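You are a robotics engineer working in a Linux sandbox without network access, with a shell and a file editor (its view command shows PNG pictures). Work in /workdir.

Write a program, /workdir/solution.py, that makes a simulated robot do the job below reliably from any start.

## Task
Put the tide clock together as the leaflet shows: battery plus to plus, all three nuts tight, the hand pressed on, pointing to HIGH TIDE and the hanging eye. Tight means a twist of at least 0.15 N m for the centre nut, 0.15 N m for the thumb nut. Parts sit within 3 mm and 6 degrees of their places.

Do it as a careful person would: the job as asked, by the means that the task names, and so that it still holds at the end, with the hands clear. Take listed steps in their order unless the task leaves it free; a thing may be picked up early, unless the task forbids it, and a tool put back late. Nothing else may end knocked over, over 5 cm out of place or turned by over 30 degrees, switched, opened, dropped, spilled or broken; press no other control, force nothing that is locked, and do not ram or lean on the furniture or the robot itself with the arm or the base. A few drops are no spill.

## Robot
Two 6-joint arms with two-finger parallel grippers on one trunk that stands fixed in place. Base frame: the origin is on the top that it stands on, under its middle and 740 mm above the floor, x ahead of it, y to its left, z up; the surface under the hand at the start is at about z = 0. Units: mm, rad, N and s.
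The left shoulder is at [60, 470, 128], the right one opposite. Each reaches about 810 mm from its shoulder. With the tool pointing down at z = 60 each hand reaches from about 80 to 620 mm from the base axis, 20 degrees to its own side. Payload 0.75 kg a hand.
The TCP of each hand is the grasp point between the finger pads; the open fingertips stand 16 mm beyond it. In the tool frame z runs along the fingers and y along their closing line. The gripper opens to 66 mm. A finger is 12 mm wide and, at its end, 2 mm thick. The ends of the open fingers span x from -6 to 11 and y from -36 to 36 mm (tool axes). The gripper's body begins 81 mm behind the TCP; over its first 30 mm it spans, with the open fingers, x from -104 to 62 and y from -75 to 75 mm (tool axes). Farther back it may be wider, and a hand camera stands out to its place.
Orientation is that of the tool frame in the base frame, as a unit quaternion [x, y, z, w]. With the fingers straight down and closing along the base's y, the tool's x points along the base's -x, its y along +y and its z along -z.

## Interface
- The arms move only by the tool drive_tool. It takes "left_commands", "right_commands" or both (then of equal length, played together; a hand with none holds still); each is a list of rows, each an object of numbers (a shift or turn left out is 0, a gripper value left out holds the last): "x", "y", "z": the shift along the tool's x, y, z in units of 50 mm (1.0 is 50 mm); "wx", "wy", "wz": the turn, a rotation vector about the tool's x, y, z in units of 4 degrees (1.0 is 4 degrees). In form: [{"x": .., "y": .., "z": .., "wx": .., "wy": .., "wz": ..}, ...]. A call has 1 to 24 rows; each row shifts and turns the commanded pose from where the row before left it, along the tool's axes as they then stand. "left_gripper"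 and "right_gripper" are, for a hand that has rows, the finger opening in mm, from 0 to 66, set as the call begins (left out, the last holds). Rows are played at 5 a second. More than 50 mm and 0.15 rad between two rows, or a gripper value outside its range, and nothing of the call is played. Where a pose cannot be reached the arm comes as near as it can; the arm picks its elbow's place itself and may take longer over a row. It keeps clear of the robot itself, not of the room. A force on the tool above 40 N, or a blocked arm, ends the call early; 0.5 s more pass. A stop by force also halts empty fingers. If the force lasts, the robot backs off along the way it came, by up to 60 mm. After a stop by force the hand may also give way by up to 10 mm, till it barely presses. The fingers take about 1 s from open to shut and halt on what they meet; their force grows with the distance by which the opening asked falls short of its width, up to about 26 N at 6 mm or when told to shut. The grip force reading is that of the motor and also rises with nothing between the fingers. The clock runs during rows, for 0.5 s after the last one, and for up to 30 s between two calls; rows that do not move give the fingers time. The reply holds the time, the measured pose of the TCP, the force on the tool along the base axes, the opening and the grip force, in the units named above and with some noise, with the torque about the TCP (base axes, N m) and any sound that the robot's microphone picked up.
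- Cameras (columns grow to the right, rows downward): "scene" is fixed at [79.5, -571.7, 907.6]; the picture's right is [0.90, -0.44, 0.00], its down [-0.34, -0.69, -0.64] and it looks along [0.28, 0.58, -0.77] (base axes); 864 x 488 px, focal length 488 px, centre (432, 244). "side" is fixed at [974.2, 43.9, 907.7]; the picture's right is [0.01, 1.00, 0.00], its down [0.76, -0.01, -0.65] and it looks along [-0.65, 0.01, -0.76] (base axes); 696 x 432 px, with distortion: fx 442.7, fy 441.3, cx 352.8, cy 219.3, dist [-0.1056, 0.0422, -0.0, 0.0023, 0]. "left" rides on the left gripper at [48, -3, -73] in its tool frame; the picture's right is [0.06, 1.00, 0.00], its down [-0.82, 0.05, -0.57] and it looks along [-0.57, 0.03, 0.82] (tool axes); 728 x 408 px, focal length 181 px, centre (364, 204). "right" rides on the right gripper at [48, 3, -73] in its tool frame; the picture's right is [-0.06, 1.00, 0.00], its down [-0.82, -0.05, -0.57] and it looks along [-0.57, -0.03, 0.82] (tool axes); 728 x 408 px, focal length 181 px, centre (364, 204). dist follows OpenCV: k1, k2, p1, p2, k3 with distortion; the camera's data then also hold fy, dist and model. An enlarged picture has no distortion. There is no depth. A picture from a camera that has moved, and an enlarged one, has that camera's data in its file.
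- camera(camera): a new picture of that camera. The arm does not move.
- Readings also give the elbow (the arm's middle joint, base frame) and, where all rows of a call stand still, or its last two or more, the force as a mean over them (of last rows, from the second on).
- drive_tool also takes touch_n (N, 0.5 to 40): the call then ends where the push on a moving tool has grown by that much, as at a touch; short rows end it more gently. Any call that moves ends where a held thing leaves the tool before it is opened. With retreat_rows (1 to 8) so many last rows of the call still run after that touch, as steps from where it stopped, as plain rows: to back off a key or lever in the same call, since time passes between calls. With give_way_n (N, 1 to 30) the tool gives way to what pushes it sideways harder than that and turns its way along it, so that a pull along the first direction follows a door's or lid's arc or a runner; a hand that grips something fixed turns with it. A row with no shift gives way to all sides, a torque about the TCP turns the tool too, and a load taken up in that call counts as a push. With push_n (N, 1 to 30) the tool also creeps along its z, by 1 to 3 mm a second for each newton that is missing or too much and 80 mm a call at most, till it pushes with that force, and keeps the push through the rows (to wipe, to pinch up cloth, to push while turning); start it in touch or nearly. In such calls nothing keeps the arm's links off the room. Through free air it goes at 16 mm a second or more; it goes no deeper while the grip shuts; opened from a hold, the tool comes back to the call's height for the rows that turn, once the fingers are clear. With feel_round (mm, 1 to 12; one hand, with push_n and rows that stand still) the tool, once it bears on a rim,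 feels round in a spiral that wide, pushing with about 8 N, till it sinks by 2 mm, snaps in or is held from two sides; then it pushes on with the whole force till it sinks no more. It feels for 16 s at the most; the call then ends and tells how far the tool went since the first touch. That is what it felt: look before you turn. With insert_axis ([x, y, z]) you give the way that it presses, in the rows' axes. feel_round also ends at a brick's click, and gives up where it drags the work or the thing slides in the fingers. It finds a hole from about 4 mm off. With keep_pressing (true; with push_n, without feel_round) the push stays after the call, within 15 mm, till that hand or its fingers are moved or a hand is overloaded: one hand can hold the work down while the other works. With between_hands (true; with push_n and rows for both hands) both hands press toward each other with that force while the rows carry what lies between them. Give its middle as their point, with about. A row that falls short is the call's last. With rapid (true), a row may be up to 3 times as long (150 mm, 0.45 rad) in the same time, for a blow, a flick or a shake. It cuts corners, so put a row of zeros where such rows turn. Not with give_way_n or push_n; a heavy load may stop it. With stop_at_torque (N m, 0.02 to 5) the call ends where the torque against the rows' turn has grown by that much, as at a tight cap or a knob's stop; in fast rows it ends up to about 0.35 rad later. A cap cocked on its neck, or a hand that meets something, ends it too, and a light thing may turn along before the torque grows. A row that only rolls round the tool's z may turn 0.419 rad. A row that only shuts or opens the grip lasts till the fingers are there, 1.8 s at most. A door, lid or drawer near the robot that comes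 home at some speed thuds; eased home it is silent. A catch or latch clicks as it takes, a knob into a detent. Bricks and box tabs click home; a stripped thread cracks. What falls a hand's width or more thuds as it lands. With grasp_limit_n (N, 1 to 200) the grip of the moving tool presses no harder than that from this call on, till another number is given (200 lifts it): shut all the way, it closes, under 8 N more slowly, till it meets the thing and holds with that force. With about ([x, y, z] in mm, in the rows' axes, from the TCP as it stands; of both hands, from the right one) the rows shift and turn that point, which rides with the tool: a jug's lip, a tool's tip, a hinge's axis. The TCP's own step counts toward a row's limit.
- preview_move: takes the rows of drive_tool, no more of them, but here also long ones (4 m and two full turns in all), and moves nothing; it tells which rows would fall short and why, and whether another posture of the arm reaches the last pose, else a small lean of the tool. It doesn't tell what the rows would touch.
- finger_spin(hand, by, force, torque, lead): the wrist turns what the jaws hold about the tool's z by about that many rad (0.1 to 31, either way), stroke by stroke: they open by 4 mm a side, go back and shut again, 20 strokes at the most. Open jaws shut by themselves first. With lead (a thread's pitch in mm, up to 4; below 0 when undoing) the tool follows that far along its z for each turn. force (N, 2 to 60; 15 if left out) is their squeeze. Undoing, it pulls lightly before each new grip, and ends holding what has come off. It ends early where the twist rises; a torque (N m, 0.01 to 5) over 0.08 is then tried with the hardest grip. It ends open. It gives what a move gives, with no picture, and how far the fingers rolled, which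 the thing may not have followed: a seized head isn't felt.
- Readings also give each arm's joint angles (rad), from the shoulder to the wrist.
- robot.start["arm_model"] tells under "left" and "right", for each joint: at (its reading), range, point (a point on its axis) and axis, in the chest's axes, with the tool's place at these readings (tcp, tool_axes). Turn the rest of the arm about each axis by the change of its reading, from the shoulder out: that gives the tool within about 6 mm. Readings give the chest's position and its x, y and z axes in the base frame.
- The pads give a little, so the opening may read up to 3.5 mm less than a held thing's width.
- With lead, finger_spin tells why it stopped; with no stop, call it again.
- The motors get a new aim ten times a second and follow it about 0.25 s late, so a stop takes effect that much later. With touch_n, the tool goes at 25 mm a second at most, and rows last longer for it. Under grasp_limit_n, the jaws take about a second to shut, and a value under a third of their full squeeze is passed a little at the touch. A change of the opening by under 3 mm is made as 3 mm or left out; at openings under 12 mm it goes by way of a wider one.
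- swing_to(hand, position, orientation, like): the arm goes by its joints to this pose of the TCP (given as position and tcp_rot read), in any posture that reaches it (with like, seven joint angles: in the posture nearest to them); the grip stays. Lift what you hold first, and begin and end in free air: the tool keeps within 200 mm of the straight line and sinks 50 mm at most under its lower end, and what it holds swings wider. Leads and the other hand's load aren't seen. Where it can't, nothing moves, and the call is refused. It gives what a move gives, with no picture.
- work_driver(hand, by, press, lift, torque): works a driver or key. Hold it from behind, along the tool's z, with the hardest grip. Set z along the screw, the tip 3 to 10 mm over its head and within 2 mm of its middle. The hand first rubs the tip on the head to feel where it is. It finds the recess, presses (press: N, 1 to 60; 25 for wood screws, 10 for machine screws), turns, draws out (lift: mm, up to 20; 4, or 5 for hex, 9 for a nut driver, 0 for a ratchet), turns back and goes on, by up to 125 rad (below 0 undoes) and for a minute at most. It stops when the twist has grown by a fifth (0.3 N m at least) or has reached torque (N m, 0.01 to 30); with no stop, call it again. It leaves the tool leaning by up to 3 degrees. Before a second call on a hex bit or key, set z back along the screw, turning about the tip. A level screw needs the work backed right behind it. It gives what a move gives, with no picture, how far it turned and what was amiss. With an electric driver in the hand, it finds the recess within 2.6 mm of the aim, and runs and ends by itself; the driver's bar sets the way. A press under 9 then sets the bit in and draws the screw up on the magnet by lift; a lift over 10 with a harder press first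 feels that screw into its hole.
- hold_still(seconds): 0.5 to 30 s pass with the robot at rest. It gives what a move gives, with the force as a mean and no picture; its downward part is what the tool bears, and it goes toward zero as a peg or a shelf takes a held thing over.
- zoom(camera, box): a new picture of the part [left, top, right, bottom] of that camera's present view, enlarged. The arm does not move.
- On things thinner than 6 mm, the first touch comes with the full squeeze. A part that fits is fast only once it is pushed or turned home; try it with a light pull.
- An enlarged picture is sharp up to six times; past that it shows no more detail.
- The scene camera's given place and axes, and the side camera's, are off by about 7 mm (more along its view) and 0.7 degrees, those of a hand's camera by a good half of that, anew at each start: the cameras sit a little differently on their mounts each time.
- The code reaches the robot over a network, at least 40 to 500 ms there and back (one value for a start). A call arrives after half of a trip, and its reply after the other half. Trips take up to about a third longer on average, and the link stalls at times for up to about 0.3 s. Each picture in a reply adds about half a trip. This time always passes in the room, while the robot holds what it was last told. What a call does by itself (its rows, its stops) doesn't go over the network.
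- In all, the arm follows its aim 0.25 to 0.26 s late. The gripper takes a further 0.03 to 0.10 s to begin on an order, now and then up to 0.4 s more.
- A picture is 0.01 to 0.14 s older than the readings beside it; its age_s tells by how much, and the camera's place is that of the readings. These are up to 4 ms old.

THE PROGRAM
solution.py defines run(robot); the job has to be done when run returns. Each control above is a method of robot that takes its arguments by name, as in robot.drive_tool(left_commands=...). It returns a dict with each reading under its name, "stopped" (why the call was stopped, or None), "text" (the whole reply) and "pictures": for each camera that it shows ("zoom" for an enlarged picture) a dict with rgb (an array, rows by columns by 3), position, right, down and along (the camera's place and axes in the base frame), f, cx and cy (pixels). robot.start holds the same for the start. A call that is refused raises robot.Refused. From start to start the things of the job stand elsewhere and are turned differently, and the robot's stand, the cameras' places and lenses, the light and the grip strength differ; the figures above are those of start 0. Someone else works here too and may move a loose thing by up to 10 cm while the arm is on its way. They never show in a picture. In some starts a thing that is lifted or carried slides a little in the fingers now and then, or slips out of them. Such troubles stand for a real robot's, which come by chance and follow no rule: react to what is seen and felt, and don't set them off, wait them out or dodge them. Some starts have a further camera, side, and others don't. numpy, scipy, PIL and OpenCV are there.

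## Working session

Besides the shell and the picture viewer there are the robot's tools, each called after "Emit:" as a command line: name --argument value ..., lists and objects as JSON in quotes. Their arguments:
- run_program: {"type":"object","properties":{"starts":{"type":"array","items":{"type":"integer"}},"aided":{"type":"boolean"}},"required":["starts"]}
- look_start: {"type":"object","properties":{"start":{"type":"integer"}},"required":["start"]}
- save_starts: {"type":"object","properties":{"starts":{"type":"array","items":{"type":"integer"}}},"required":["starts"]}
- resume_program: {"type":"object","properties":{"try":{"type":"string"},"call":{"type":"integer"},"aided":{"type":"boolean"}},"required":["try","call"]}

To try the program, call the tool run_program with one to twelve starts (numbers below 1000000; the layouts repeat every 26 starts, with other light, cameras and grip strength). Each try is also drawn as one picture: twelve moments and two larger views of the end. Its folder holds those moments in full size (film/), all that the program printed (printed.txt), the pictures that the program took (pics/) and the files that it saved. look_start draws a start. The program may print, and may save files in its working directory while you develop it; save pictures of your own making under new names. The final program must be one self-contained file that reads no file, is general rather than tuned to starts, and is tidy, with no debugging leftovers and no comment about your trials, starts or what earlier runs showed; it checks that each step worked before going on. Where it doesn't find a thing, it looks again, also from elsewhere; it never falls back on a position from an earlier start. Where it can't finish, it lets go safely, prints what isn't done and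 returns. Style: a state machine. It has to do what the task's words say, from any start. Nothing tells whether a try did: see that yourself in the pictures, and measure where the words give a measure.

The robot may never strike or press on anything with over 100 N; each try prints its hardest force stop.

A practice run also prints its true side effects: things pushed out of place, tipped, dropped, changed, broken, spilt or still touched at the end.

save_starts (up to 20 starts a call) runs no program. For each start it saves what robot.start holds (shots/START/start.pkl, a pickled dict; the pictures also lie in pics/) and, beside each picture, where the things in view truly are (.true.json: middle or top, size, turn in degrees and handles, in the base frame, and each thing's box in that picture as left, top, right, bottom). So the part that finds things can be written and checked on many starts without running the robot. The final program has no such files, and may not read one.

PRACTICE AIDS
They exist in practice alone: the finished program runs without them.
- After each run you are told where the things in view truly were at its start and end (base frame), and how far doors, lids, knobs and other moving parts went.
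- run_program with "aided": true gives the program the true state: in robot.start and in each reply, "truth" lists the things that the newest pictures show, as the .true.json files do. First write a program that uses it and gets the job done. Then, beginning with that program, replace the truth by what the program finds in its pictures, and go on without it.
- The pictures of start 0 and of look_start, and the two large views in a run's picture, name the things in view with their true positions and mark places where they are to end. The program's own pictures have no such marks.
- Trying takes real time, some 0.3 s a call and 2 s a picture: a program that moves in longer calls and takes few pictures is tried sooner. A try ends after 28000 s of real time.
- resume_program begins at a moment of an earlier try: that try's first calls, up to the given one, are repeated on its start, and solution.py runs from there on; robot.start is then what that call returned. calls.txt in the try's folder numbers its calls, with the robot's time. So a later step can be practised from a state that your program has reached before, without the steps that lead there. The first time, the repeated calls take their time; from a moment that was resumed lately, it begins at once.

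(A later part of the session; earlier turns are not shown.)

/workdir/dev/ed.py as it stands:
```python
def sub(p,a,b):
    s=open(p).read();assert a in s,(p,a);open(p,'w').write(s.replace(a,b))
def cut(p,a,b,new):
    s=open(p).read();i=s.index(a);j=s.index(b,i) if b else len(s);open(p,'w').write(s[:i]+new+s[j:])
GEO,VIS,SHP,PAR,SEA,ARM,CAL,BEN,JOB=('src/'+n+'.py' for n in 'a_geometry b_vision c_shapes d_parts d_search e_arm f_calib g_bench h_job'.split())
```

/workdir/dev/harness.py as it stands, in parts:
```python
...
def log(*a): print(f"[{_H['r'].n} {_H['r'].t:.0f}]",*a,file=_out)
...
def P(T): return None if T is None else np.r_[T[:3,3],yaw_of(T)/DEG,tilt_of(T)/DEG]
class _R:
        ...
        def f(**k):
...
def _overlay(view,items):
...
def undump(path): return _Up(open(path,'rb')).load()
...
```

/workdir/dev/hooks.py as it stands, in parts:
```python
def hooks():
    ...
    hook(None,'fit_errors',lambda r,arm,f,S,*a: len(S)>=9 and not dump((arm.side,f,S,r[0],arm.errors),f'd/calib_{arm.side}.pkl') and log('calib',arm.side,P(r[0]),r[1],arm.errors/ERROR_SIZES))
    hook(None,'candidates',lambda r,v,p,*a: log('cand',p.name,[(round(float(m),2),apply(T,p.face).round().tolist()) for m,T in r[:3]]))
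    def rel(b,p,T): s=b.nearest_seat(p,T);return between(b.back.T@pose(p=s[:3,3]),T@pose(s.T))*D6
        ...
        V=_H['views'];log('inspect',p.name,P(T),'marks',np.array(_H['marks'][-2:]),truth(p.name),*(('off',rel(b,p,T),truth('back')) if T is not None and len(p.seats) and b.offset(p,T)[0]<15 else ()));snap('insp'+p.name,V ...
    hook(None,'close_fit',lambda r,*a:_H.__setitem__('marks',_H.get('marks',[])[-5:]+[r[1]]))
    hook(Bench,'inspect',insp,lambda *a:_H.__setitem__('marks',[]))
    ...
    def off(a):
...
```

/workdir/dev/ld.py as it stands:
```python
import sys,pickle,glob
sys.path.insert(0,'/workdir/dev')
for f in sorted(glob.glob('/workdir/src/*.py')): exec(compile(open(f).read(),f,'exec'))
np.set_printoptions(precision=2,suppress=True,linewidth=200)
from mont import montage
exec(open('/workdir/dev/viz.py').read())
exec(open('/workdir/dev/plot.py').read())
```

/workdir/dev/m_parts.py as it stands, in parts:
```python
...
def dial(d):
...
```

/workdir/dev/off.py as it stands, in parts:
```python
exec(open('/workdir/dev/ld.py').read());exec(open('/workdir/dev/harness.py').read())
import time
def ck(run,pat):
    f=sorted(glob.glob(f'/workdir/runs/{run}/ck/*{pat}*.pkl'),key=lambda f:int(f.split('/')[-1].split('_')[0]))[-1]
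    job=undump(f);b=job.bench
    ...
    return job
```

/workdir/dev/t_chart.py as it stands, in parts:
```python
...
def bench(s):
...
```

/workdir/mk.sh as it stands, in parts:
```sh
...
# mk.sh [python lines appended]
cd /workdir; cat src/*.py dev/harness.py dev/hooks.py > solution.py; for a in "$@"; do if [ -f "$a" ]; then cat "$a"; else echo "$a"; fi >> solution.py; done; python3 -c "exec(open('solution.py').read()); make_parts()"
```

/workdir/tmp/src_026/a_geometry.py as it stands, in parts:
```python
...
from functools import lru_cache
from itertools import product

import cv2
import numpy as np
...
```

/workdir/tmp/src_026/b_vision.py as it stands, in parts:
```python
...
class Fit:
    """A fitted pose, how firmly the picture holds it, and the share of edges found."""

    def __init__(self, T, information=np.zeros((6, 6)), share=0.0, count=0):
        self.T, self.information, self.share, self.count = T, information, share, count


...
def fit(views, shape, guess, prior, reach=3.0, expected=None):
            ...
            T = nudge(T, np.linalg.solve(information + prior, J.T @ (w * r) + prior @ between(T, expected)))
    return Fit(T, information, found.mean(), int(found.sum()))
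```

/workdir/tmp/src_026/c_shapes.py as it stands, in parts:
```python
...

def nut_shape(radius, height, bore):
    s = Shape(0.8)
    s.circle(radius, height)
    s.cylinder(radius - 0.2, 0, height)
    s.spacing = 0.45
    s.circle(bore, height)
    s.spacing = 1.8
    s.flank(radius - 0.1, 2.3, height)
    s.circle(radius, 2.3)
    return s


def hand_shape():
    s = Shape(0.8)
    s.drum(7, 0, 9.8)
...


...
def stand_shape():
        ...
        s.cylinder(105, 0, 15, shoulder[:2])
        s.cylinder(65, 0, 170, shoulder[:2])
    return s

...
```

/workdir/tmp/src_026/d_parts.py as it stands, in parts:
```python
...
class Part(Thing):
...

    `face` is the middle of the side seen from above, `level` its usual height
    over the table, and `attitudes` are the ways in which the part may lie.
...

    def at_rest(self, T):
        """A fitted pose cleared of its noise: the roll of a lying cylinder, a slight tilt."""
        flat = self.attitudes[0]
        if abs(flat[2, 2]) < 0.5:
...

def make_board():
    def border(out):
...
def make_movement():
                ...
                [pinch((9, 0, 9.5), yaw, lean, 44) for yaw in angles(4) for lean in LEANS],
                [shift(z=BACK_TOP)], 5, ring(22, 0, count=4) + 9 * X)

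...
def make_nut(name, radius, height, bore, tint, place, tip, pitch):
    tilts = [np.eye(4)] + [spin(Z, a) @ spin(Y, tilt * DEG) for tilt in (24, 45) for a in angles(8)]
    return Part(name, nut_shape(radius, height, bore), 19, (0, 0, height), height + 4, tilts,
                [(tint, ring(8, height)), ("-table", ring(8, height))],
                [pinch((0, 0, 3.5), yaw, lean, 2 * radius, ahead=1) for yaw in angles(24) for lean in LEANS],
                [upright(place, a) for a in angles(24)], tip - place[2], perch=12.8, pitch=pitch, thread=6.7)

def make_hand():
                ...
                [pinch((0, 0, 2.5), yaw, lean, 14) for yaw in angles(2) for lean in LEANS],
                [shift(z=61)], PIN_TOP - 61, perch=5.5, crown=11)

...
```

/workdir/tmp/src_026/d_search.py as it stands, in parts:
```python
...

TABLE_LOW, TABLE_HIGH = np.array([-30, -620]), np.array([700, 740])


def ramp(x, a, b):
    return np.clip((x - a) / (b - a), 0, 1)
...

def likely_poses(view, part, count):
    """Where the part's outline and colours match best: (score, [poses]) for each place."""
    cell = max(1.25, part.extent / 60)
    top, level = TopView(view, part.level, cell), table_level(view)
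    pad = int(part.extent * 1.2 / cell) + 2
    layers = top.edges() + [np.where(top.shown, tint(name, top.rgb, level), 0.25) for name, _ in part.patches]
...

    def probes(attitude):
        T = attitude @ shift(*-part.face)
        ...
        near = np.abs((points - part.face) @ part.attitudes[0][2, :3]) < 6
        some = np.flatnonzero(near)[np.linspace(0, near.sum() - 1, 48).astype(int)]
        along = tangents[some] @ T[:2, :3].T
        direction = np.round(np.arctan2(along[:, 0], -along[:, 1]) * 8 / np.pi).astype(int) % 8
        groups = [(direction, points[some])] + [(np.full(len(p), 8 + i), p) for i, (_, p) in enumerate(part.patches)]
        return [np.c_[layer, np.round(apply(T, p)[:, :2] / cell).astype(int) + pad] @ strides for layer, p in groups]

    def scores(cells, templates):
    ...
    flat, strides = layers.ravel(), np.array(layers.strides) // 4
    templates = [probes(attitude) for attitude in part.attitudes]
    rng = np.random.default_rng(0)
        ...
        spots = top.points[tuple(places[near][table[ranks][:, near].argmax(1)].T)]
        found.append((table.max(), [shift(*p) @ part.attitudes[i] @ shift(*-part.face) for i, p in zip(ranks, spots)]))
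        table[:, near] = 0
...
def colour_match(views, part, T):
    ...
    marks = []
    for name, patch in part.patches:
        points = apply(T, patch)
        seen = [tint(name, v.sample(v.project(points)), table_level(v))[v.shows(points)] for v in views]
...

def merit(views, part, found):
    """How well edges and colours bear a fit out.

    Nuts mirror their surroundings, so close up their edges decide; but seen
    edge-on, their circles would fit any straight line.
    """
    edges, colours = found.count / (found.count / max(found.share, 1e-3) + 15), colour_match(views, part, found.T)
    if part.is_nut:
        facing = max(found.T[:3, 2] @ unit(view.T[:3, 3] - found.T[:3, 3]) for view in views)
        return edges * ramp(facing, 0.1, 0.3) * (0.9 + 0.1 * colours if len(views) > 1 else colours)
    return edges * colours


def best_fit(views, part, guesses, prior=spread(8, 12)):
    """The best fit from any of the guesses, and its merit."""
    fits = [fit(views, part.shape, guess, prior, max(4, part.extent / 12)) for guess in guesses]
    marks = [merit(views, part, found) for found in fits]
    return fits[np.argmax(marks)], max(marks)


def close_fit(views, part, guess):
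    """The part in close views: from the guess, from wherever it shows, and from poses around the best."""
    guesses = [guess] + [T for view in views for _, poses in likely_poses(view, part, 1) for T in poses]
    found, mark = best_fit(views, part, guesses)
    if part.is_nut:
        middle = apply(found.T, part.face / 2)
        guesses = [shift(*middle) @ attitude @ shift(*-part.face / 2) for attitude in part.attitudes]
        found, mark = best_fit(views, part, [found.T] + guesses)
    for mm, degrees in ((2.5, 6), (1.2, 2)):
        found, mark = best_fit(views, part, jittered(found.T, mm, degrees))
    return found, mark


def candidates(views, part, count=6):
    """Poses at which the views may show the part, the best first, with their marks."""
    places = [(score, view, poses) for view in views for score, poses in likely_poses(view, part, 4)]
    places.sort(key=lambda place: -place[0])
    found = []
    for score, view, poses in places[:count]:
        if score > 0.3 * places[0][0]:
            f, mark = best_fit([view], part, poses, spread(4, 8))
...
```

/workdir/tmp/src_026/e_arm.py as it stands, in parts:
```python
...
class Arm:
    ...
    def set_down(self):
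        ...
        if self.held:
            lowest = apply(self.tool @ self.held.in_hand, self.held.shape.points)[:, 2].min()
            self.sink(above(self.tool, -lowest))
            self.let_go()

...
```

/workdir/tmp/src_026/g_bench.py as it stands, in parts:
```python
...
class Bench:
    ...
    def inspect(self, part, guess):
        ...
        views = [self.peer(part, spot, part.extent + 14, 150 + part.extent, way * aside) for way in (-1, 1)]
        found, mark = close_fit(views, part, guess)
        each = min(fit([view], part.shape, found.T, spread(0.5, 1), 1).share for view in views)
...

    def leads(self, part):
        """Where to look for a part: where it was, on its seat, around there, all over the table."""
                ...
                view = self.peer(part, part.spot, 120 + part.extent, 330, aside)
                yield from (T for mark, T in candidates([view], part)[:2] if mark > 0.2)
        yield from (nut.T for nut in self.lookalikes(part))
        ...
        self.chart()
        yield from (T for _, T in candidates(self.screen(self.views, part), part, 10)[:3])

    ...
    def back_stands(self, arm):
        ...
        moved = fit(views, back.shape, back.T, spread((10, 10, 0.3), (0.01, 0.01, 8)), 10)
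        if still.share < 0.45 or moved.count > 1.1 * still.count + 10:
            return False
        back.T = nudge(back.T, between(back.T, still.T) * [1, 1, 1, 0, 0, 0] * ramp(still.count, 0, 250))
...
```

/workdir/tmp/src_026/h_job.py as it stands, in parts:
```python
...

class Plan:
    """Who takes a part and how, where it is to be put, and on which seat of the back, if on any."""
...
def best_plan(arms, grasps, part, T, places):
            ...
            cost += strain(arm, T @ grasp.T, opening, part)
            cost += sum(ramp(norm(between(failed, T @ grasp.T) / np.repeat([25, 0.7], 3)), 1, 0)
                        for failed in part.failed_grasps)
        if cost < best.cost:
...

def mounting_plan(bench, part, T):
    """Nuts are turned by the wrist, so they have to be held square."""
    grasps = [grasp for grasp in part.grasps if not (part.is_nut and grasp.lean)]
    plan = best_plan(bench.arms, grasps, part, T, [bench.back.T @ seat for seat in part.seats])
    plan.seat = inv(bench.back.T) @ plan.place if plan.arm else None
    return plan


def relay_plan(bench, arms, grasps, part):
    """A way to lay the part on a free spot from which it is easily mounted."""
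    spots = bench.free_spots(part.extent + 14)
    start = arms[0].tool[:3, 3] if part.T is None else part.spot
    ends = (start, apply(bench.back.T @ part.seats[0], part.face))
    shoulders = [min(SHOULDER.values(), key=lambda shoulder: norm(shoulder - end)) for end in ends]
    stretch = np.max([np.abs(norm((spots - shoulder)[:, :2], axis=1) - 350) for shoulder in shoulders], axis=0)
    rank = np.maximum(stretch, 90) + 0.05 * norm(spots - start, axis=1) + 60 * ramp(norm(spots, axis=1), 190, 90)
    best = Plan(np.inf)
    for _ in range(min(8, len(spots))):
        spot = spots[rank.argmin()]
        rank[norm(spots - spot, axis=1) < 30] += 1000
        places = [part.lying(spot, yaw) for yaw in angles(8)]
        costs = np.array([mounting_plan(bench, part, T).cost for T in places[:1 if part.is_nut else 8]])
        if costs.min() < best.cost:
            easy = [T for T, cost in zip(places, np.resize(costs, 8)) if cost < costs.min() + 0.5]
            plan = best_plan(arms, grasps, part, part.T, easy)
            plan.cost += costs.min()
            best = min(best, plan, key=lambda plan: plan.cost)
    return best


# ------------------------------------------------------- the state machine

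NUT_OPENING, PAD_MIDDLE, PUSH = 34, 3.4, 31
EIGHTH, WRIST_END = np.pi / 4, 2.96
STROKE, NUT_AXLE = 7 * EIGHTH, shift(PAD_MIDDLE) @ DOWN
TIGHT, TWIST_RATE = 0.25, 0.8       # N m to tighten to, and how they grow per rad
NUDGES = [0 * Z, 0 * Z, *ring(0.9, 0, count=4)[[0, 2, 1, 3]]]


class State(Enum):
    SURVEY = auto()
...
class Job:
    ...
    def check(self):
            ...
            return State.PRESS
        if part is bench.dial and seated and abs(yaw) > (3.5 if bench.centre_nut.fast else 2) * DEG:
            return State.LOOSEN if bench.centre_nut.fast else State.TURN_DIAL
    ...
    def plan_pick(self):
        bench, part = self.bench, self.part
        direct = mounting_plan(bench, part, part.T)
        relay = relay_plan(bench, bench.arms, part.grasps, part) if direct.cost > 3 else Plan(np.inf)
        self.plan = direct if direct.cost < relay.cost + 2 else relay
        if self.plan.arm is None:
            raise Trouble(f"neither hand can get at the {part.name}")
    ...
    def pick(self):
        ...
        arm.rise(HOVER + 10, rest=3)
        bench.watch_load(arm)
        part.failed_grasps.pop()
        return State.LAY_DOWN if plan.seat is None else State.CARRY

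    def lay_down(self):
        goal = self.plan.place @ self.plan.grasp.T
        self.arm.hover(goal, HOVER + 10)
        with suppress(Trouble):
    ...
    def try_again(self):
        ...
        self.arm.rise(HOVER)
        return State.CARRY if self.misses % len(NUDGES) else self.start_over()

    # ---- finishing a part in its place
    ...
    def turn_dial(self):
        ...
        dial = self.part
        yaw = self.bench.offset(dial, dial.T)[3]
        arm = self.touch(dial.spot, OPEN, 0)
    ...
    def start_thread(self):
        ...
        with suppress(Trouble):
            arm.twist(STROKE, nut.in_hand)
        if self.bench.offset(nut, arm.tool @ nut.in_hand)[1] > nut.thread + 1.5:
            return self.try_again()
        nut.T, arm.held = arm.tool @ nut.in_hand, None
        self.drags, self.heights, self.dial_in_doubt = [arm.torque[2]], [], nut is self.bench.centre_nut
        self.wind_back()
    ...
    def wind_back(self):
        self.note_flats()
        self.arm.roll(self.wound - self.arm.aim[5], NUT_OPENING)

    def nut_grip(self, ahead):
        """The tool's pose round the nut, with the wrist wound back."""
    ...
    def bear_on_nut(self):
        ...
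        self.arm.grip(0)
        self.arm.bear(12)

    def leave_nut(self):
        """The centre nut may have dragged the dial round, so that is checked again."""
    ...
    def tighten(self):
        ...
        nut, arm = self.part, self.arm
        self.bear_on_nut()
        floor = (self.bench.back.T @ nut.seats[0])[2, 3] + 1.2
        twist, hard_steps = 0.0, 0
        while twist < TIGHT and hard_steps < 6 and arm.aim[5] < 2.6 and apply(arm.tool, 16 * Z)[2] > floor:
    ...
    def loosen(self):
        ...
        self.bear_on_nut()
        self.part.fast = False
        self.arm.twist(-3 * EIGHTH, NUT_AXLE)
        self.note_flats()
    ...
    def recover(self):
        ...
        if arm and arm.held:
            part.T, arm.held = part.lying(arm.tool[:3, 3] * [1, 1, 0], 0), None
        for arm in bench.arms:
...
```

```bash
cd /workdir && cat > dev/s_ins.py <<'EOF'
import sys,re,glob,numpy as np
np.set_printoptions(precision=1,suppress=True)
for run in sorted(glob.glob(f'/workdir/runs/{sys.argv[1]}*')):
    on=False;out=[]
    for l in open(run+'/out.txt'):
        m=re.search(r'===== (\w+) (\w*)',l)
        if m:
            if on: print(run.split('start')[-1],n,' '.join(out[:5]).replace('  ',' '))
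            on=m[1]=='INSERT' and m[2]==sys.argv[2];out=[];n=l.split()[0]
        m=re.search(r'stage(0| sink) off \[(.*?)\] \[(.*?)\]',l)
        if m and on: e=np.array(m[2].split(),float);out.append(f"{e[0]:.1f},{e[1]:.1f},{e[2]:.1f}"+(f" r{e[3]:.1f},{e[4]:.1f},{e[5]:.1f}" if m[1]=='0' else f"({float(m[3].split()[2]):.0f}N)")+' >')
        m=re.search(r'inspect '+sys.argv[2][:4]+r'.*off \[(.*?)\]',l)
        if m: print('     final',np.array(m[1].split(),float)[[0,1,2,5]])
EOF
python3 dev/s_ins.py 026 hand;  python3 dev/s_ins.py '026_start3[17]' movement;  python3 dev/s_ins.py 026 rim | grep -v final
```

```text
26 [422 0.4,-0.1,9.8 r0.1,0.1,-0.0 > -0.0,0.2,6.0(9N) >
26 [439 -1.2,0.7,12.0 r0.7,1.5,0.3 > -1.4,0.0,7.5(10N) >
26 [451 0.5,-0.0,9.8 r-2.6,0.0,0.1 > -0.7,0.3,5.4(2N) > -0.5,-0.1,2.1(6N) > -0.7,0.3,0.8(19N) >
     final [ 0.1 -0.2  0.4 -0.1]
27 [400 0.0,-0.4,9.8 r0.4,-0.1,0.1 > -0.5,0.1,4.9(2N) > 0.5,-0.3,1.0(3N) > 0.7,-0.4,0.6(16N) >
     final [-0.2  0.3 -0.1 -0.3]
28 [414 -0.6,-0.3,10.4 r0.0,1.1,-0.0 > -0.6,-0.4,6.3(4N) > -0.0,-0.4,1.0(8N) >
     final [ 0.1 -0.1 -0.1  0.1]
29 [362 0.8,0.2,12.2 r-2.6,-5.0,0.3 > -0.3,-0.2,7.4(1N) > -0.1,0.3,3.5(2N) > 0.0,-0.4,1.6(12N) >
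     final [-0.3 -0.4  0.2  0.5]
30 [408 0.8,-0.6,12.3 r-0.5,-0.1,-0.0 > -0.4,1.0,6.5(2N) > -0.3,-0.7,5.5(13N) >
     final [-0.3 -0.1 -0.6  0. ]
31 [441 -0.4,-0.6,9.7 r0.3,0.4,0.1 > -0.6,-0.6,6.8(8N) > -0.4,-0.7,6.7(17N) >
31 [452 -0.3,-0.2,9.0 r-0.5,0.3,0.2 > -0.3,-0.2,6.2(12N) >
31 [462 0.3,-0.1,10.2 r-0.0,0.3,0.1 > 0.1,-0.6,6.7(14N) >
31 [475 -0.9,-0.0,10.9 r-0.4,0.0,-0.0 > -0.7,0.2,6.2(6N) >
31 [486 -0.1,0.8,10.4 r-0.2,0.4,0.0 > -0.6,1.4,4.2(2N) > -0.3,0.9,0.8(10N) >
     final [-0.2 -0.1 -0.1 -0.3]
32 [464 -0.2,0.3,10.8 r0.2,-0.6,-0.1 > -0.8,1.1,5.2(2N) > -0.6,0.5,1.4(8N) >
     final [ 0.2  0.5 -0.1  0.1]
33 [417 -0.0,-0.2,12.8 r-0.8,-0.1,-0.0 > -1.1,-0.6,7.3(2N) > -1.0,0.5,2.9(2N) > -0.3,-0.1,1.0(7N) > 0.2,-0.7,0.2(17N) >
     final [-0.2  0.4  0.5  0.3]
34 [378 0.1,0.1,10.5 r-0.2,-0.0,0.0 > -0.3,-0.1,5.2(2N) > -0.2,-0.3,1.2(8N) >
     final [ 0.  -0.3  0.3  0.3]
36 [465 0.1,0.3,10.0 r-0.3,1.6,0.0 > -0.6,0.1,4.9(2N) > -0.8,-0.3,1.3(8N) >
     final [-0.2  0.1  0.   0.6]
37 [405 0.6,0.6,10.0 r0.2,-0.2,-0.1 > 0.2,-0.0,5.6(1N) > 0.2,0.1,1.8(7N) > 0.8,-0.4,0.5(15N) >
     final [-0.1 -0.1 -1.   0.3]
31 [175 0.1,0.2,9.4 r0.1,-0.5,0.1 > -0.4,0.1,4.9(1N) > -0.3,-0.1,3.1(10N) >
31 [186 0.1,-0.0,7.2 r0.0,-0.2,-0.1 > -0.5,-0.1,3.6(2N) > -0.7,0.2,-0.0(8N) >
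     final [-0.4 -0.3  0.4  0.1]
37 [157 -0.3,0.2,8.2 r0.3,2.2,-0.3 > -0.6,0.3,4.4(3N) > 0.2,-0.3,1.3(8N) >
37 [168 0.2,-0.3,9.3 r-0.1,2.0,-0.1 > -0.7,0.3,4.2(4N) > 0.2,-0.1,1.5(9N) >
37 [180 0.4,0.1,10.3 r0.2,0.6,-0.3 > -0.3,1.0,4.3(4N) > 0.1,0.1,0.5(8N) >
     final [-0.6  0.6 -0.6 -0.1]
26 [564 0.3,0.7,26.0 r0.1,0.2,-0.1 > 0.3,0.4,20.3(-1N) > 0.4,0.4,13.4(-2N) > 0.8,0.9,8.4(-2N) > 0.6,1.3,3.3(-3N) >
27 [435 0.4,-0.1,25.9 r0.1,-0.2,-0.1 > 0.7,-0.3,19.8(-2N) > 0.6,-1.0,14.5(-2N) > 0.5,-0.6,10.0(-1N) > 0.7,-0.7,4.3(-1N) >
28 [451 0.2,-0.3,24.4 r-0.3,0.2,0.1 > 0.4,-0.2,20.1(-2N) > 0.7,-0.3,14.2(-2N) > 0.9,-0.3,8.1(-1N) > 1.0,-0.5,3.9(-2N) >
29 [399 -0.2,-0.5,25.3 r-0.1,-0.2,0.0 > -0.3,-0.8,20.6(-1N) > -0.4,-0.9,15.9(-2N) > -0.1,-0.4,10.5(-2N) > 0.1,-0.2,5.2(-2N) >
30 [453 0.6,0.1,23.9 r-0.0,0.0,0.2 > 0.9,0.6,18.6(-3N) > 0.7,0.7,13.5(-2N) > 0.7,0.6,5.7(-0N) > 0.9,-0.3,-0.6(5N) >
31 [528 -0.8,-0.1,25.4 r-0.0,0.3,0.0 > -0.1,-0.1,19.9(-1N) > 0.2,0.0,14.4(-2N) > 0.4,0.2,9.5(-1N) > 1.0,0.4,4.7(-1N) >
32 [501 -0.0,-0.1,25.8 r0.1,-0.0,-0.2 > 0.2,-0.1,17.4(-2N) > 0.2,-0.2,14.3(-2N) > 0.3,-0.5,9.0(-2N) > 0.2,-0.6,3.5(-1N) >
33 [456 0.2,0.0,26.5 r0.2,-0.1,0.2 > 0.3,-0.6,20.0(0N) > 0.4,0.3,19.6(-2N) > 0.3,0.2,12.4(-2N) > 0.4,0.7,8.0(-2N) >
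34 [418 -0.3,0.2,26.2 r-0.4,0.1,0.2 > -0.4,-1.2,19.4(-2N) > 0.2,-0.5,16.0(-2N) > -0.5,-1.3,9.9(-3N) > -0.1,-0.8,4.9(-2N) >
36 [666 -0.1,0.8,25.1 r0.2,0.1,-0.1 > -1.2,0.5,19.2(-2N) > -1.1,0.6,14.0(-3N) > -0.8,0.2,10.2(-2N) > -1.0,0.1,4.7(-3N) >
37 [447 -0.1,0.4,25.1 r0.0,0.3,-0.1 > -0.2,-0.2,16.9(-2N) > 0.2,-0.5,13.1(-2N) > -0.2,-0.4,7.8(-2N) > -0.1,-0.5,2.2(-2N) >
```

```bash
cd /workdir && cat > tmp/edit.py <<'EOF'
import sys; sys.path.insert(0,'dev')
from ed import *
# mechanics
sub(JOB,'''            arm.twist(STROKE, nut.in_hand)
''','''            arm.twist(STROKE, nut.in_hand)
            arm.bear(6)
            self.bench.watch_load(arm)
''')
sub(JOB,'''= [arm.torque[2]], [], nut is''','''= [0.04], [], nut is''')
sub(JOB,'PUSH = 34, 3.4, 31','PUSH = 38, 3.4, 31')
sub(JOB,'''TIGHT, TWIST_RATE = 0.25, 0.8       # N m to tighten to, and how they grow per rad
''','''TIGHT, FIRM = 0.24, 0.19            # N m over a free nut's drag: the aim, and enough if the jaws yield
TWIST_RATE = 0.8                    # N m per rad, once a nut is on its seat
''')
cut(JOB,'''        twist, hard_steps = 0.0, 0''','''        self.note_flats()
        return self.leave_nut()

    def loosen''','''        twists, flats = [0.0], arm.opening
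        while not nut.fast and arm.aim[5] < 2.6 and apply(arm.tool, 16 * Z)[2] > floor:
            arm.twist(np.clip((TIGHT + 0.03 - twists[-1]) / TWIST_RATE, 0.08, 0.06 * len(twists) + 0.1), NUT_AXLE)
            twist = arm.torque[2] - np.median(self.drags)
            if twist > FIRM:
                arm.drive([arm.aim] * 3)
                twist = (twist + arm.torque[2] - np.median(self.drags)) / 2
            twists.append(twist)
            flats, firm = min(flats, arm.opening), sum(twist > FIRM for twist in twists)
            nut.fast = twist > TIGHT or firm > (0 if arm.opening > flats + 0.4 else 3)
            if sum(twist > TIGHT / 2 for twist in twists) > 6:
                break
''')
sub(JOB,'''        self.bear_on_nut()
        floor =''','''        self.bear_on_nut()
        floor =''')
sub(JOB,'''        self.arm.bear(12)
''','''        self.arm.bear(12)
        self.part.fast = False
''')
sub(JOB,'''        self.part.fast = False
        self.arm.twist(-3''','''        self.arm.twist(-3''')
sub(JOB,'''        return State.CARRY if self.misses % len(NUDGES) else self.start_over()
''','''        if self.misses % len(NUDGES) == 0:
            return self.start_over()
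        return State.CARRY if self.part.crown else State.LOCATE_BACK
''')
sub(JOB,'''abs(yaw) > (3.5 if bench.centre_nut.fast else 2) * DEG:''','''not -4 * DEG < yaw - 2 * DEG * (not bench.centre_nut.fast) < 4 * DEG:''')
sub(JOB,'''        if part is bench.dial and seated and not -4 * DEG < yaw - 2 * DEG * (not bench.centre_nut.fast) < 4 * DEG:
            return State.LOOSEN if bench.centre_nut.fast else State.TURN_DIAL
''','''        if part is bench.dial and seated and bench.centre_nut.fast and abs(yaw) > 4 * DEG:
            return State.LOOSEN
        if part is bench.dial and seated and not bench.centre_nut.fast and abs(yaw - DIAL_LEAD) > 2.2 * DEG:
            return State.TURN_DIAL
''')
sub(JOB,'''NUDGES =''','''DIAL_LEAD = 0.8 * DEG               # tightening drags the dial back by about this much
NUDGES =''')
sub(JOB,"yaw = self.bench.offset(dial, dial.T)[3]","yaw = self.bench.offset(dial, dial.T)[3] - DIAL_LEAD")
sub(JOB,"part.lying(arm.tool[:3, 3] * [1, 1, 0], 0), None","part.lying(apply(arm.tool @ part.in_hand, part.face) * [1, 1, 0], 0), None")
sub(JOB,"            cost += sum(ramp(norm(between(failed, T @ grasp.T) / np.repeat([25, 0.7], 3)), 1, 0)\n","            cost += sum(2 * ramp(norm(between(failed, T @ grasp.T) / np.repeat([25, 0.4], 3)), 1, 0)\n")
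sub(SHP,"s.cylinder(65, 0, 170, shoulder[:2])","s.cylinder(78, 0, 190, shoulder[:2])")
sub(BEN,'''        if still.share < 0.45 or moved.count > 1.1 * still.count + 10:
''','''        apart = np.any(np.abs(between(back.T, moved.T)) > np.repeat([2, 3 * DEG], 3))
        if still.share < 0.45 or apart and moved.count > 1.1 * still.count + 10:
''')
# planning
cut(JOB,'def mounting_plan','# ------------------------------------------------------- the state machine','''def mounting_plan(bench, part, T):
    """Nuts are turned by the wrist, so they have to be held square, and by the nearer arm."""
    places = [bench.back.T @ seat for seat in part.seats]
    arms = [bench.arm_for(places[0][:3, 3])] if part.is_nut else bench.arms
    plan = best_plan(arms, [grasp for grasp in part.grasps if not (part.is_nut and grasp.lean)], part, T, places)
    plan.seat = inv(bench.back.T) @ plan.place if plan.arm else None
    return plan


def handy_spots(bench, part, start, count):
    """Free spots within easy reach of the arms that have to handle the part."""
    spots = bench.free_spots(part.extent + 14)
    ends = (start, apply(bench.back.T @ part.seats[0], part.face))
    shoulders = [SHOULDER[bench.arm_for(end).side] for end in ends]
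    stretch = np.max([np.abs(norm((spots - shoulder)[:, :2], axis=1) - 350) for shoulder in shoulders], axis=0)
    rank = np.maximum(stretch, 90) + 0.05 * norm(spots - start, axis=1) + 60 * ramp(norm(spots, axis=1), 190, 90)
    for _ in range(min(count, len(spots))):
        spot = spots[rank.argmin()]
        rank[norm(spots - spot, axis=1) < 30] += 1000
        yield spot


def relay_plan(bench, arms, grasps, part):
    """A way to lay the part on a free spot from which it is easily mounted."""
    best = Plan(np.inf)
    for spot in handy_spots(bench, part, arms[0].tool[:3, 3] if part.T is None else part.spot, 8):
        places = [part.lying(spot, yaw) for yaw in angles(8)]
        costs = np.array([mounting_plan(bench, part, T).cost for T in places[:1 if part.is_nut else 8]])
        if costs.min() < best.cost:
            easy = [T for T, cost in zip(places, np.resize(costs, 8)) if cost < costs.min() + 0.5]
            plan = best_plan(arms, grasps, part, part.T, easy)
            plan.cost += costs.min()
            best = min(best, plan, key=lambda plan: plan.cost)
    return best


def righting_plan(bench, part):
    """A fallen part is taken with the hand leaning one way, and put down with it leaning the other.

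    Where there is no room for that, it is first brought into the open as it lies.
    """
    T = part.T @ spin(Z, np.arctan2(part.T[2, 1], part.T[2, 0]) * part.is_nut)
    spots, best = list(handy_spots(bench, part, part.spot, 3)), Plan(np.inf)
    axes = [axis for axis in ring(1, 0, count=8 if part.is_nut else 4) @ T[:3, :3].T if abs(axis[2]) < 0.3]
    for (before, after), axis in product(np.radians(RIGHTING_LEANS), axes):
        tool = pointing_down(apply(T, part.core), np.arctan2(axis[0], -axis[1]), before) @ shift(-PAD_MIDDLE, 0, -14)
        tool = above(tool, max(1.5 - apply(tool, gripper_points(OPEN)[0][:16])[:, 2].min(), 0))
        grasp = Grasp(inv(part.T) @ tool, part.grasps[0].width)
        turned = pose(pointing_down(0 * Z, 0, after) @ inv(grasp.T))
        grasp.cost = 10 * tilt_of(turned)
        if grasp.cost < best.cost and tilt_of(turned) < tilt_of(T) + 0.1:
            places = [part.lying(spot, yaw, turned) for spot in spots for yaw in angles(8)]
            best = min(best, best_plan(bench.arms, [grasp], part, part.T, places), key=lambda plan: plan.cost)
    return best


''')
sub(JOB,'''class Plan:''','''RIGHTING_LEANS = [(-33, 68), (-33, 47), (47, -33), (-20, 47), (0, 0), (20, 20), (-20, -20)]
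PAD_MIDDLE = 3.4


class Plan:''')
sub(JOB,"NUT_OPENING, PAD_MIDDLE, PUSH = 38, 3.4, 31","NUT_OPENING, PUSH = 38, 31")
sub(JOB,'''        direct = mounting_plan(bench, part, part.T)
        relay = relay_plan(bench, bench.arms, part.grasps, part) if direct.cost > 3 else Plan(np.inf)
        self.plan = direct if direct.cost < relay.cost + 2 else relay
''','''        if part.fallen(part.T):
            self.plan = righting_plan(bench, part)
        else:
            direct = mounting_plan(bench, part, part.T)
            relay = relay_plan(bench, bench.arms, part.grasps, part) if direct.cost > 3 else Plan(np.inf)
            self.plan = direct if direct.cost < relay.cost + 2 else relay
''')
sub(JOB,'''        bench.watch_load(arm)
        part.failed_grasps.pop()
        return State.LAY_DOWN if plan.seat is None else State.CARRY
''','''        part.failed_grasps.pop()
        if plan.seat is None:
            return State.LAY_DOWN
        bench.watch_load(arm)
        return State.CARRY
''')
# parts
cut(PAR,'''    `face` is the middle''','''    def at_rest''','''    `face` is the middle of the side seen from above, `level` its usual height over the
    table. `attitudes` are the usual ways for it to lie, `tumbles` those after a fall.
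    On the way to one of its `seats` it is steered by its `guides`: so many mm over the
    seat it has its `entry`, is stuck if still above its `perch`, and meets its `thread`.
    A part that has to be pressed home takes the push on its `crown`.
    """

    def __init__(self, name, shape, extent, face, level, attitudes, patches, grasps=(), seats=(), entry=0.0,
                 guides=ring(1, 0, count=2), perch=3.8, crown=None, pitch=0.0, thread=0.0, core=(0, 0, 0), tumbles=()):
        super().__init__(name, shape, extent)
        self.face, self.core, self.level, self.flat = np.array(face, float), np.array(core, float), level, attitudes[0]
        self.patches, self.grasps, self.seats, self.entry, self.guides = patches, grasps, seats, entry, guides
        self.perch, self.crown, self.pitch, self.thread, self.is_nut = perch, crown, pitch, thread, pitch > 0
        self.guises = [[attitude @ shift(*-self.face) for attitude in attitudes]]
        if tumbles:
            poses = [tumble @ shift(*-self.core) for tumble in tumbles]
            self.guises.append([shift(z=-np.percentile(apply(T, shape.points)[:, 2], 80)) @ T for T in poses])
        self.in_hand, self.seat, self.fast, self.mounted, self.failed_grasps = None, None, False, False, []

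    @property
    def spot(self):
        return apply(self.T, self.face)

    def fallen(self, T):
        return len(self.guises) > 1 and tilt_of(T) > 65 * DEG

    def patches_at(self, T):
        """Of a fallen part, only the colour of its core counts."""
        return [(self.patches[0][0], self.core + grid(*[(-3, 3)] * 3))] if self.fallen(T) else self.patches

    def lowest(self, T):
        return apply(T, self.shape.points)[:, 2].min()

    def lying(self, spot, yaw, attitude=None):
        """The part's pose when it touches the ground at a spot; flat, unless told otherwise."""
        T = (self.flat if attitude is None else attitude) @ shift(*-self.face)
        return upright(spot - min(self.lowest(T), T[2, 3]) * Z, yaw) @ T

''')
sub(PAR,"flat = self.attitudes[0]","flat = self.flat")
sub(PAR,'''def make_board():''','''def tipped(count, *turns):
    """Attitudes tipped about these axes by so many degrees, each facing `count` ways."""
    return [spin(Z, a) @ spin(axis, degrees * DEG) for axis, degrees in turns for a in angles(count)]


def make_board():''')
sub(PAR,"5, ring(22, 0, count=4) + 9 * X)","5, ring(22, 0, count=4) + 9 * X, core=(9, 0, 10),\n                tumbles=tipped(24, (X, 90), (X, -90), (Y, 90), (Y, -90), (Y, 135)))")
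sub(PAR,'''    tilts = [np.eye(4)] + [spin(Z, a) @ spin(Y, tilt * DEG) for tilt in (24, 45) for a in angles(8)]
    return Part(name, nut_shape(radius, height, bore), 19, (0, 0, height), height + 4, tilts,
''','''    return Part(name, nut_shape(radius, height, bore), 19, (0, 0, height), height + 4,
                [np.eye(4)] + tipped(8, (Y, 24), (Y, 45)),
''')
sub(PAR,"pitch=pitch, thread=6.7)","pitch=pitch, thread=6.7,\n                core=(0, 0, height / 2 + 0.5), tumbles=[DOWN] + tipped(12, (Y, 90)) + tipped(8, (Y, 145)))")
sub(PAR,"perch=5.5, crown=11)","perch=5.5, crown=11,\n                core=(0, 0, 6), tumbles=tipped(36, (X, 180), (X, 90), (X, -90)))")
sub(ARM,'''            lowest = apply(self.tool @ self.held.in_hand, self.held.shape.points)[:, 2].min()
            self.sink(above(self.tool, -lowest))
''','''            self.sink(above(self.tool, -self.held.lowest(self.tool @ self.held.in_hand)))
''')
cut(SHP,'def nut_shape','def hand_shape','''def nut_shape(radius, height, bore):
    s = Shape(0.8)
    s.circle(radius, height)
    s.cylinder(radius - 0.2, 2.3, height)
    s.spacing = 0.45
    for r, z in ((bore, height), (bore, 1.2), (bore + 1.2, 0)):
        s.circle(r, z)
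    s.spacing = 1.8
    s.flank(radius - 0.1, 2.3, height)
    s.circle(radius, 2.3)
    return s


''')
# search
sub(VIS,'''    """A fitted pose, how firmly the picture holds it, and the share of edges found."""

    def __init__(self, T, information=np.zeros((6, 6)), share=0.0, count=0):
        self.T, self.information, self.share, self.count = T, information, share, count
''','''    """A fitted pose and how firmly the picture holds it.

    Of the model's edge points it tells how many were found, their share of all,
    and that share among the edges of the direction in which it is `weakest`.
    """

    def __init__(self, T, information=np.zeros((6, 6)), count=0, share=0.0, weakest=0.0):
        self.T, self.information, self.count, self.share, self.weakest = T, information, count, share, weakest
''')
sub(VIS,'''    return Fit(T, information, found.mean(), int(found.sum()))
''','''    normals = np.concatenate([match[2] for match in matches])
    shares = np.linalg.solve(normals.T @ normals + np.eye(2), normals[found].T @ normals[found])
    return Fit(T, information, int(found.sum()), found.mean(), np.linalg.eigvals(shares).real.min())
''')
sub(SEA,'''def likely_poses(view, part, count):
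    """Where the part's outline and colours match best: (score, [poses]) for each place."""
    cell = max(1.25, part.extent / 60)
    top, level = TopView(view, part.level, cell), table_level(view)
''','''def likely_poses(view, part, count, guise=0, lift=0.0):
    """Where the part's outline and colours match best: (score, [poses]) for each place."""
    cell, poses = max(1.25, part.extent / 60), part.guises[guise]
    top, level = TopView(view, part.level + lift, cell), table_level(view)
''')
cut(SEA,'    def probes(attitude):','        some = np.flat','''    def probes(T):
        points, tangents = part.shape.seen_from(apply(inv(T), 1e4 * Z))
        near = np.abs(apply(T, points)[:, 2]) < 6 + 15 * (guise or part.is_nut)
''')
sub(SEA,'''        groups = [(direction, points[some])] + [(np.full(len(p), 8 + i), p) for i, (_, p) in enumerate(part.patches)]
''','''        groups = [(direction, points[some])]
        groups += [(np.full(len(p), 8 + i), p) for i, (_, p) in enumerate(part.patches_at(T))]
''')
sub(SEA,"[probes(attitude) for attitude in part.attitudes]","[probes(T) for T in poses]")
sub(SEA,"[shift(*p) @ part.attitudes[i] @ shift(*-part.face) for i, p in zip(ranks, spots)]","[shift(*p) @ poses[i] for i, p in zip(ranks, spots)]")
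sub(SEA,"    for name, patch in part.patches:\n","    for name, patch in part.patches_at(T):\n")
cut(SEA,'def merit(',None,'''def merit(views, part, found):
    """How well edges and colours bear a fit out. Nuts mirror their surroundings: close up, edges decide."""
    edges = found.count / (found.count / max(found.share, 1e-3) + 15)
    edges *= ramp(found.weakest, 0.25 * found.share, 0.6 * found.share + 1e-3)
    colours, close = colour_match(views, part, found.T), len(views) > 1
    if close:
        edges *= ramp(part.lowest(found.T), -7, -3)
    return edges * (0.9 + 0.1 * colours if close and part.is_nut else colours)


def best_fit(views, part, guesses, prior=spread(8, 12)):
    """The merit of the best fit from any of the guesses, and its pose."""
    fits = [fit(views, part.shape, guess, prior, max(4, part.extent / 12)) for guess in guesses]
    return max(((merit(views, part, found), found.T) for found in fits), key=itemgetter(0))


def close_fit(views, part, guess):
    """The part in close views: as it is thought to lie, or else fallen over or on top of something."""
    def search(guesses, guise, lift):
        shown = [T for view in views for _, poses in likely_poses(view, part, 1, guise, lift) for T in poses]
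        mark, T = best_fit(views, part, guesses + shown or [guess])
        if part.is_nut:
            turned = [pose(U, apply(T, part.core)) @ shift(*-part.core) for U in part.guises[guise]]
            mark, T = best_fit(views, part, [T] + turned)
        for mm, degrees in ((2.5, 6), (1.2, 2)):
            mark, T = best_fit(views, part, jittered(T, mm, degrees))
        return mark, T

    best = search([guess], part.fallen(guess), max(apply(guess, part.face)[2] - part.level, 0))
    for lift, guise in product(LEDGES, range(len(part.guises))):
        if best[0] < CLEAR:
            best = max(best, search([], guise, lift), key=itemgetter(0))
    for mm in (5, 4, 3, 2):
        if 0.25 < best[0] < CLEAR + 0.15:
            best = max(best, best_fit(views, part, jittered(best[1], mm, 1.5 * mm, 8)), key=itemgetter(0))
    return best


def candidates(views, part, count=6, anyhow=False):
    """Poses at which the views may show the part, the best first, with their marks."""
    found = []
    for lift, guise in product(LEDGES, range(len(part.guises))) if anyhow else [(0, 0)]:
        places = [(*place, view) for view in views for place in likely_poses(view, part, 4, guise, lift)]
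        places.sort(key=itemgetter(0), reverse=True)
        for score, poses, view in places[:count]:
            if score > 0.3 * places[0][0]:
                mark, T = best_fit([view], part, poses, spread(4, 8))
                found.append((mark * score ** 0.25, T))
    found.sort(key=itemgetter(0), reverse=True)
    return [(mark, T) for i, (mark, T) in enumerate(found)
            if all(norm((apply(T, part.face) - apply(U, part.face))[:2]) > 16 for _, U in found[:i])]
''')
sub(SEA,'''np.array([700, 740])
''','''np.array([700, 740])
LEDGES = (0, 18, 38)        # heights at which a dropped part may lie: the table, the back, the dial
CLEAR = 0.6                 # a fit of this merit leaves no doubt
''')
sub(GEO,"from itertools import product\n","from itertools import product\nfrom operator import itemgetter\n")
cut(BEN,"        found, mark = close_fit(views, part, guess)","    def leads",'''        mark, T = close_fit(views, part, guess)
        each = min(fit([view], part.shape, T, spread(0.5, 1), 1).share for view in views)
        if min(mark, each + 0.05) < 0.4 + 0.12 * ramp(norm(apply(T, part.face) - spot), 2, 4):
            return None
        rivals = [nut for nut in self.parts if part.is_nut and nut.is_nut and not nut.mounted and nut.name != part.name]
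        if rivals and mark < CLEAR + 0.1 and close_fit(views, rivals[0], T)[0] > mark:
            return None
        return part.at_rest(T)

''')
sub(BEN,"candidates([view], part)[:2] if mark > 0.2)","candidates([view], part, 4, anyhow=True)[:3] if mark > 0.2)")
sub(BEN,"part, 10)[:3])","part, 10, anyhow=True)[:4])")
sub('dev/hooks.py',"+[r[1]])","+[r[0]])")
sub('dev/hooks.py',"lambda r,v,p,*a: log('cand'","lambda r,v,p,*a,**k: log('cand'")
EOF
python3 tmp/edit.py && ./mk.sh && cat > dev/t_insp.py <<'EOF'
exec(open('/workdir/dev/off.py').read())
parts={p.name:p for p in make_parts()};ims=[]
for a in sys.argv[2:]:
    s,n=a.split(':');V,name,g,T=undump(min(glob.glob(f'/workdir/runs/{sys.argv[1]}_start{s}/d/*_insp.pkl'),key=lambda f:abs(int(f.split('/')[-1].split('_')[0])+1-int(n))));p=parts[name];t=time.time()
    m,U=close_fit(V,p,g);f=fit(V,p.shape,U,spread(.1,.1),.5);print(a,name,P(U),round(m,2),round(f.share,2),round(f.weakest,2),'was',P(T),f'{time.time()-t:.1f}s')
    ims.append(np.hstack([_overlay(v,[(p.shape,U)])[:,140:590] for v in V]))
cv2.imwrite('/workdir/tmp/m.png',np.vstack([cv2.resize(i,(900,408)) for i in ims]))
EOF
python3 dev/t_insp.py 026 36:874 36:880 36:890 36:540 36:546 36:620 36:628 36:927 33:654 33:660 33:671 33:764 33:650
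```

```text
Traceback (most recent call last):
  File "/workdir/dev/t_insp.py", line 5, in <module>
    m,U=close_fit(V,p,g);f=fit(V,p.shape,U,spread(.1,.1),.5);print(a,name,P(U),round(m,2),round(f.share,2),round(f.weakest,2),'was',P(T),f'{time.time()-t:.1f}s')
        ~~~~~~~~~^^^^^^^
  File "/workdir/src/d_search.py", line 153, in close_fit
    best = search([guess], part.fallen(guess), max(apply(guess, part.face)[2] - part.level, 0))
  File "/workdir/src/d_search.py", line 144, in search
    shown = [T for view in views for _, poses in likely_poses(view, part, 1, guise, lift) for T in poses]
                                                 ~~~~~~~~~~~~^^^^^^^^^^^^^^^^^^^^^^^^^^^^
  File "/workdir/src/d_search.py", line 66, in likely_poses
    cell, poses = max(1.25, part.extent / 60), part.guises[guise]
                                               ~~~~~~~~~~~^^^^^^^
TypeError: list indices must be integers or slices, not numpy.bool
```

```bash
cd /workdir; ls; wc -l src/*.py; cat mk.sh; ls dev
```

```text
dev
lg.sh
lx.sh
mk.sh
pics
runs
shots
solution.py
src
start0
tmp
  134 src/a_geometry.py
  267 src/b_vision.py
  174 src/c_shapes.py
  185 src/d_parts.py
  175 src/d_search.py
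  353 src/e_arm.py
   66 src/f_calib.py
  220 src/g_bench.py
  476 src/h_job.py
 2050 total
#!/bin/bash
# mk.sh [python lines appended]
cd /workdir; cat src/*.py dev/harness.py dev/hooks.py > solution.py; for a in "$@"; do if [ -f "$a" ]; then cat "$a"; else echo "$a"; fi >> solution.py; done; python3 -c "exec(open('solution.py').read()); make_parts()"
c1.py
c2.py
c3.py
data.py
e1.py
e2.py
e3.py
e4.py
e5.py
e6.py
e7.py
e8.py
ed.py
explib.py
harness.py
hooks.py
kin0.py
ld.py
m2.py
m3.py
m4.py
m_back.py
m_fing.py
m_parts.py
mont.py
off.py
plot.py
s_desc.py
s_flow.py
s_ins.py
s_sink.py
s_tight.py
showtruth.py
t_chart.py
t_close.py
t_det.py
t_fix.py
t_insp.py
t_k.py
t_k2.py
t_load.py
t_load2.py
t_mos.py
t_mov.py
t_nut.py
t_nut2.py
t_peg.py
t_plan.py
t_track.py
t_track2.py
viz.py
x1.py
x2.py
x3.py
x4.py
```

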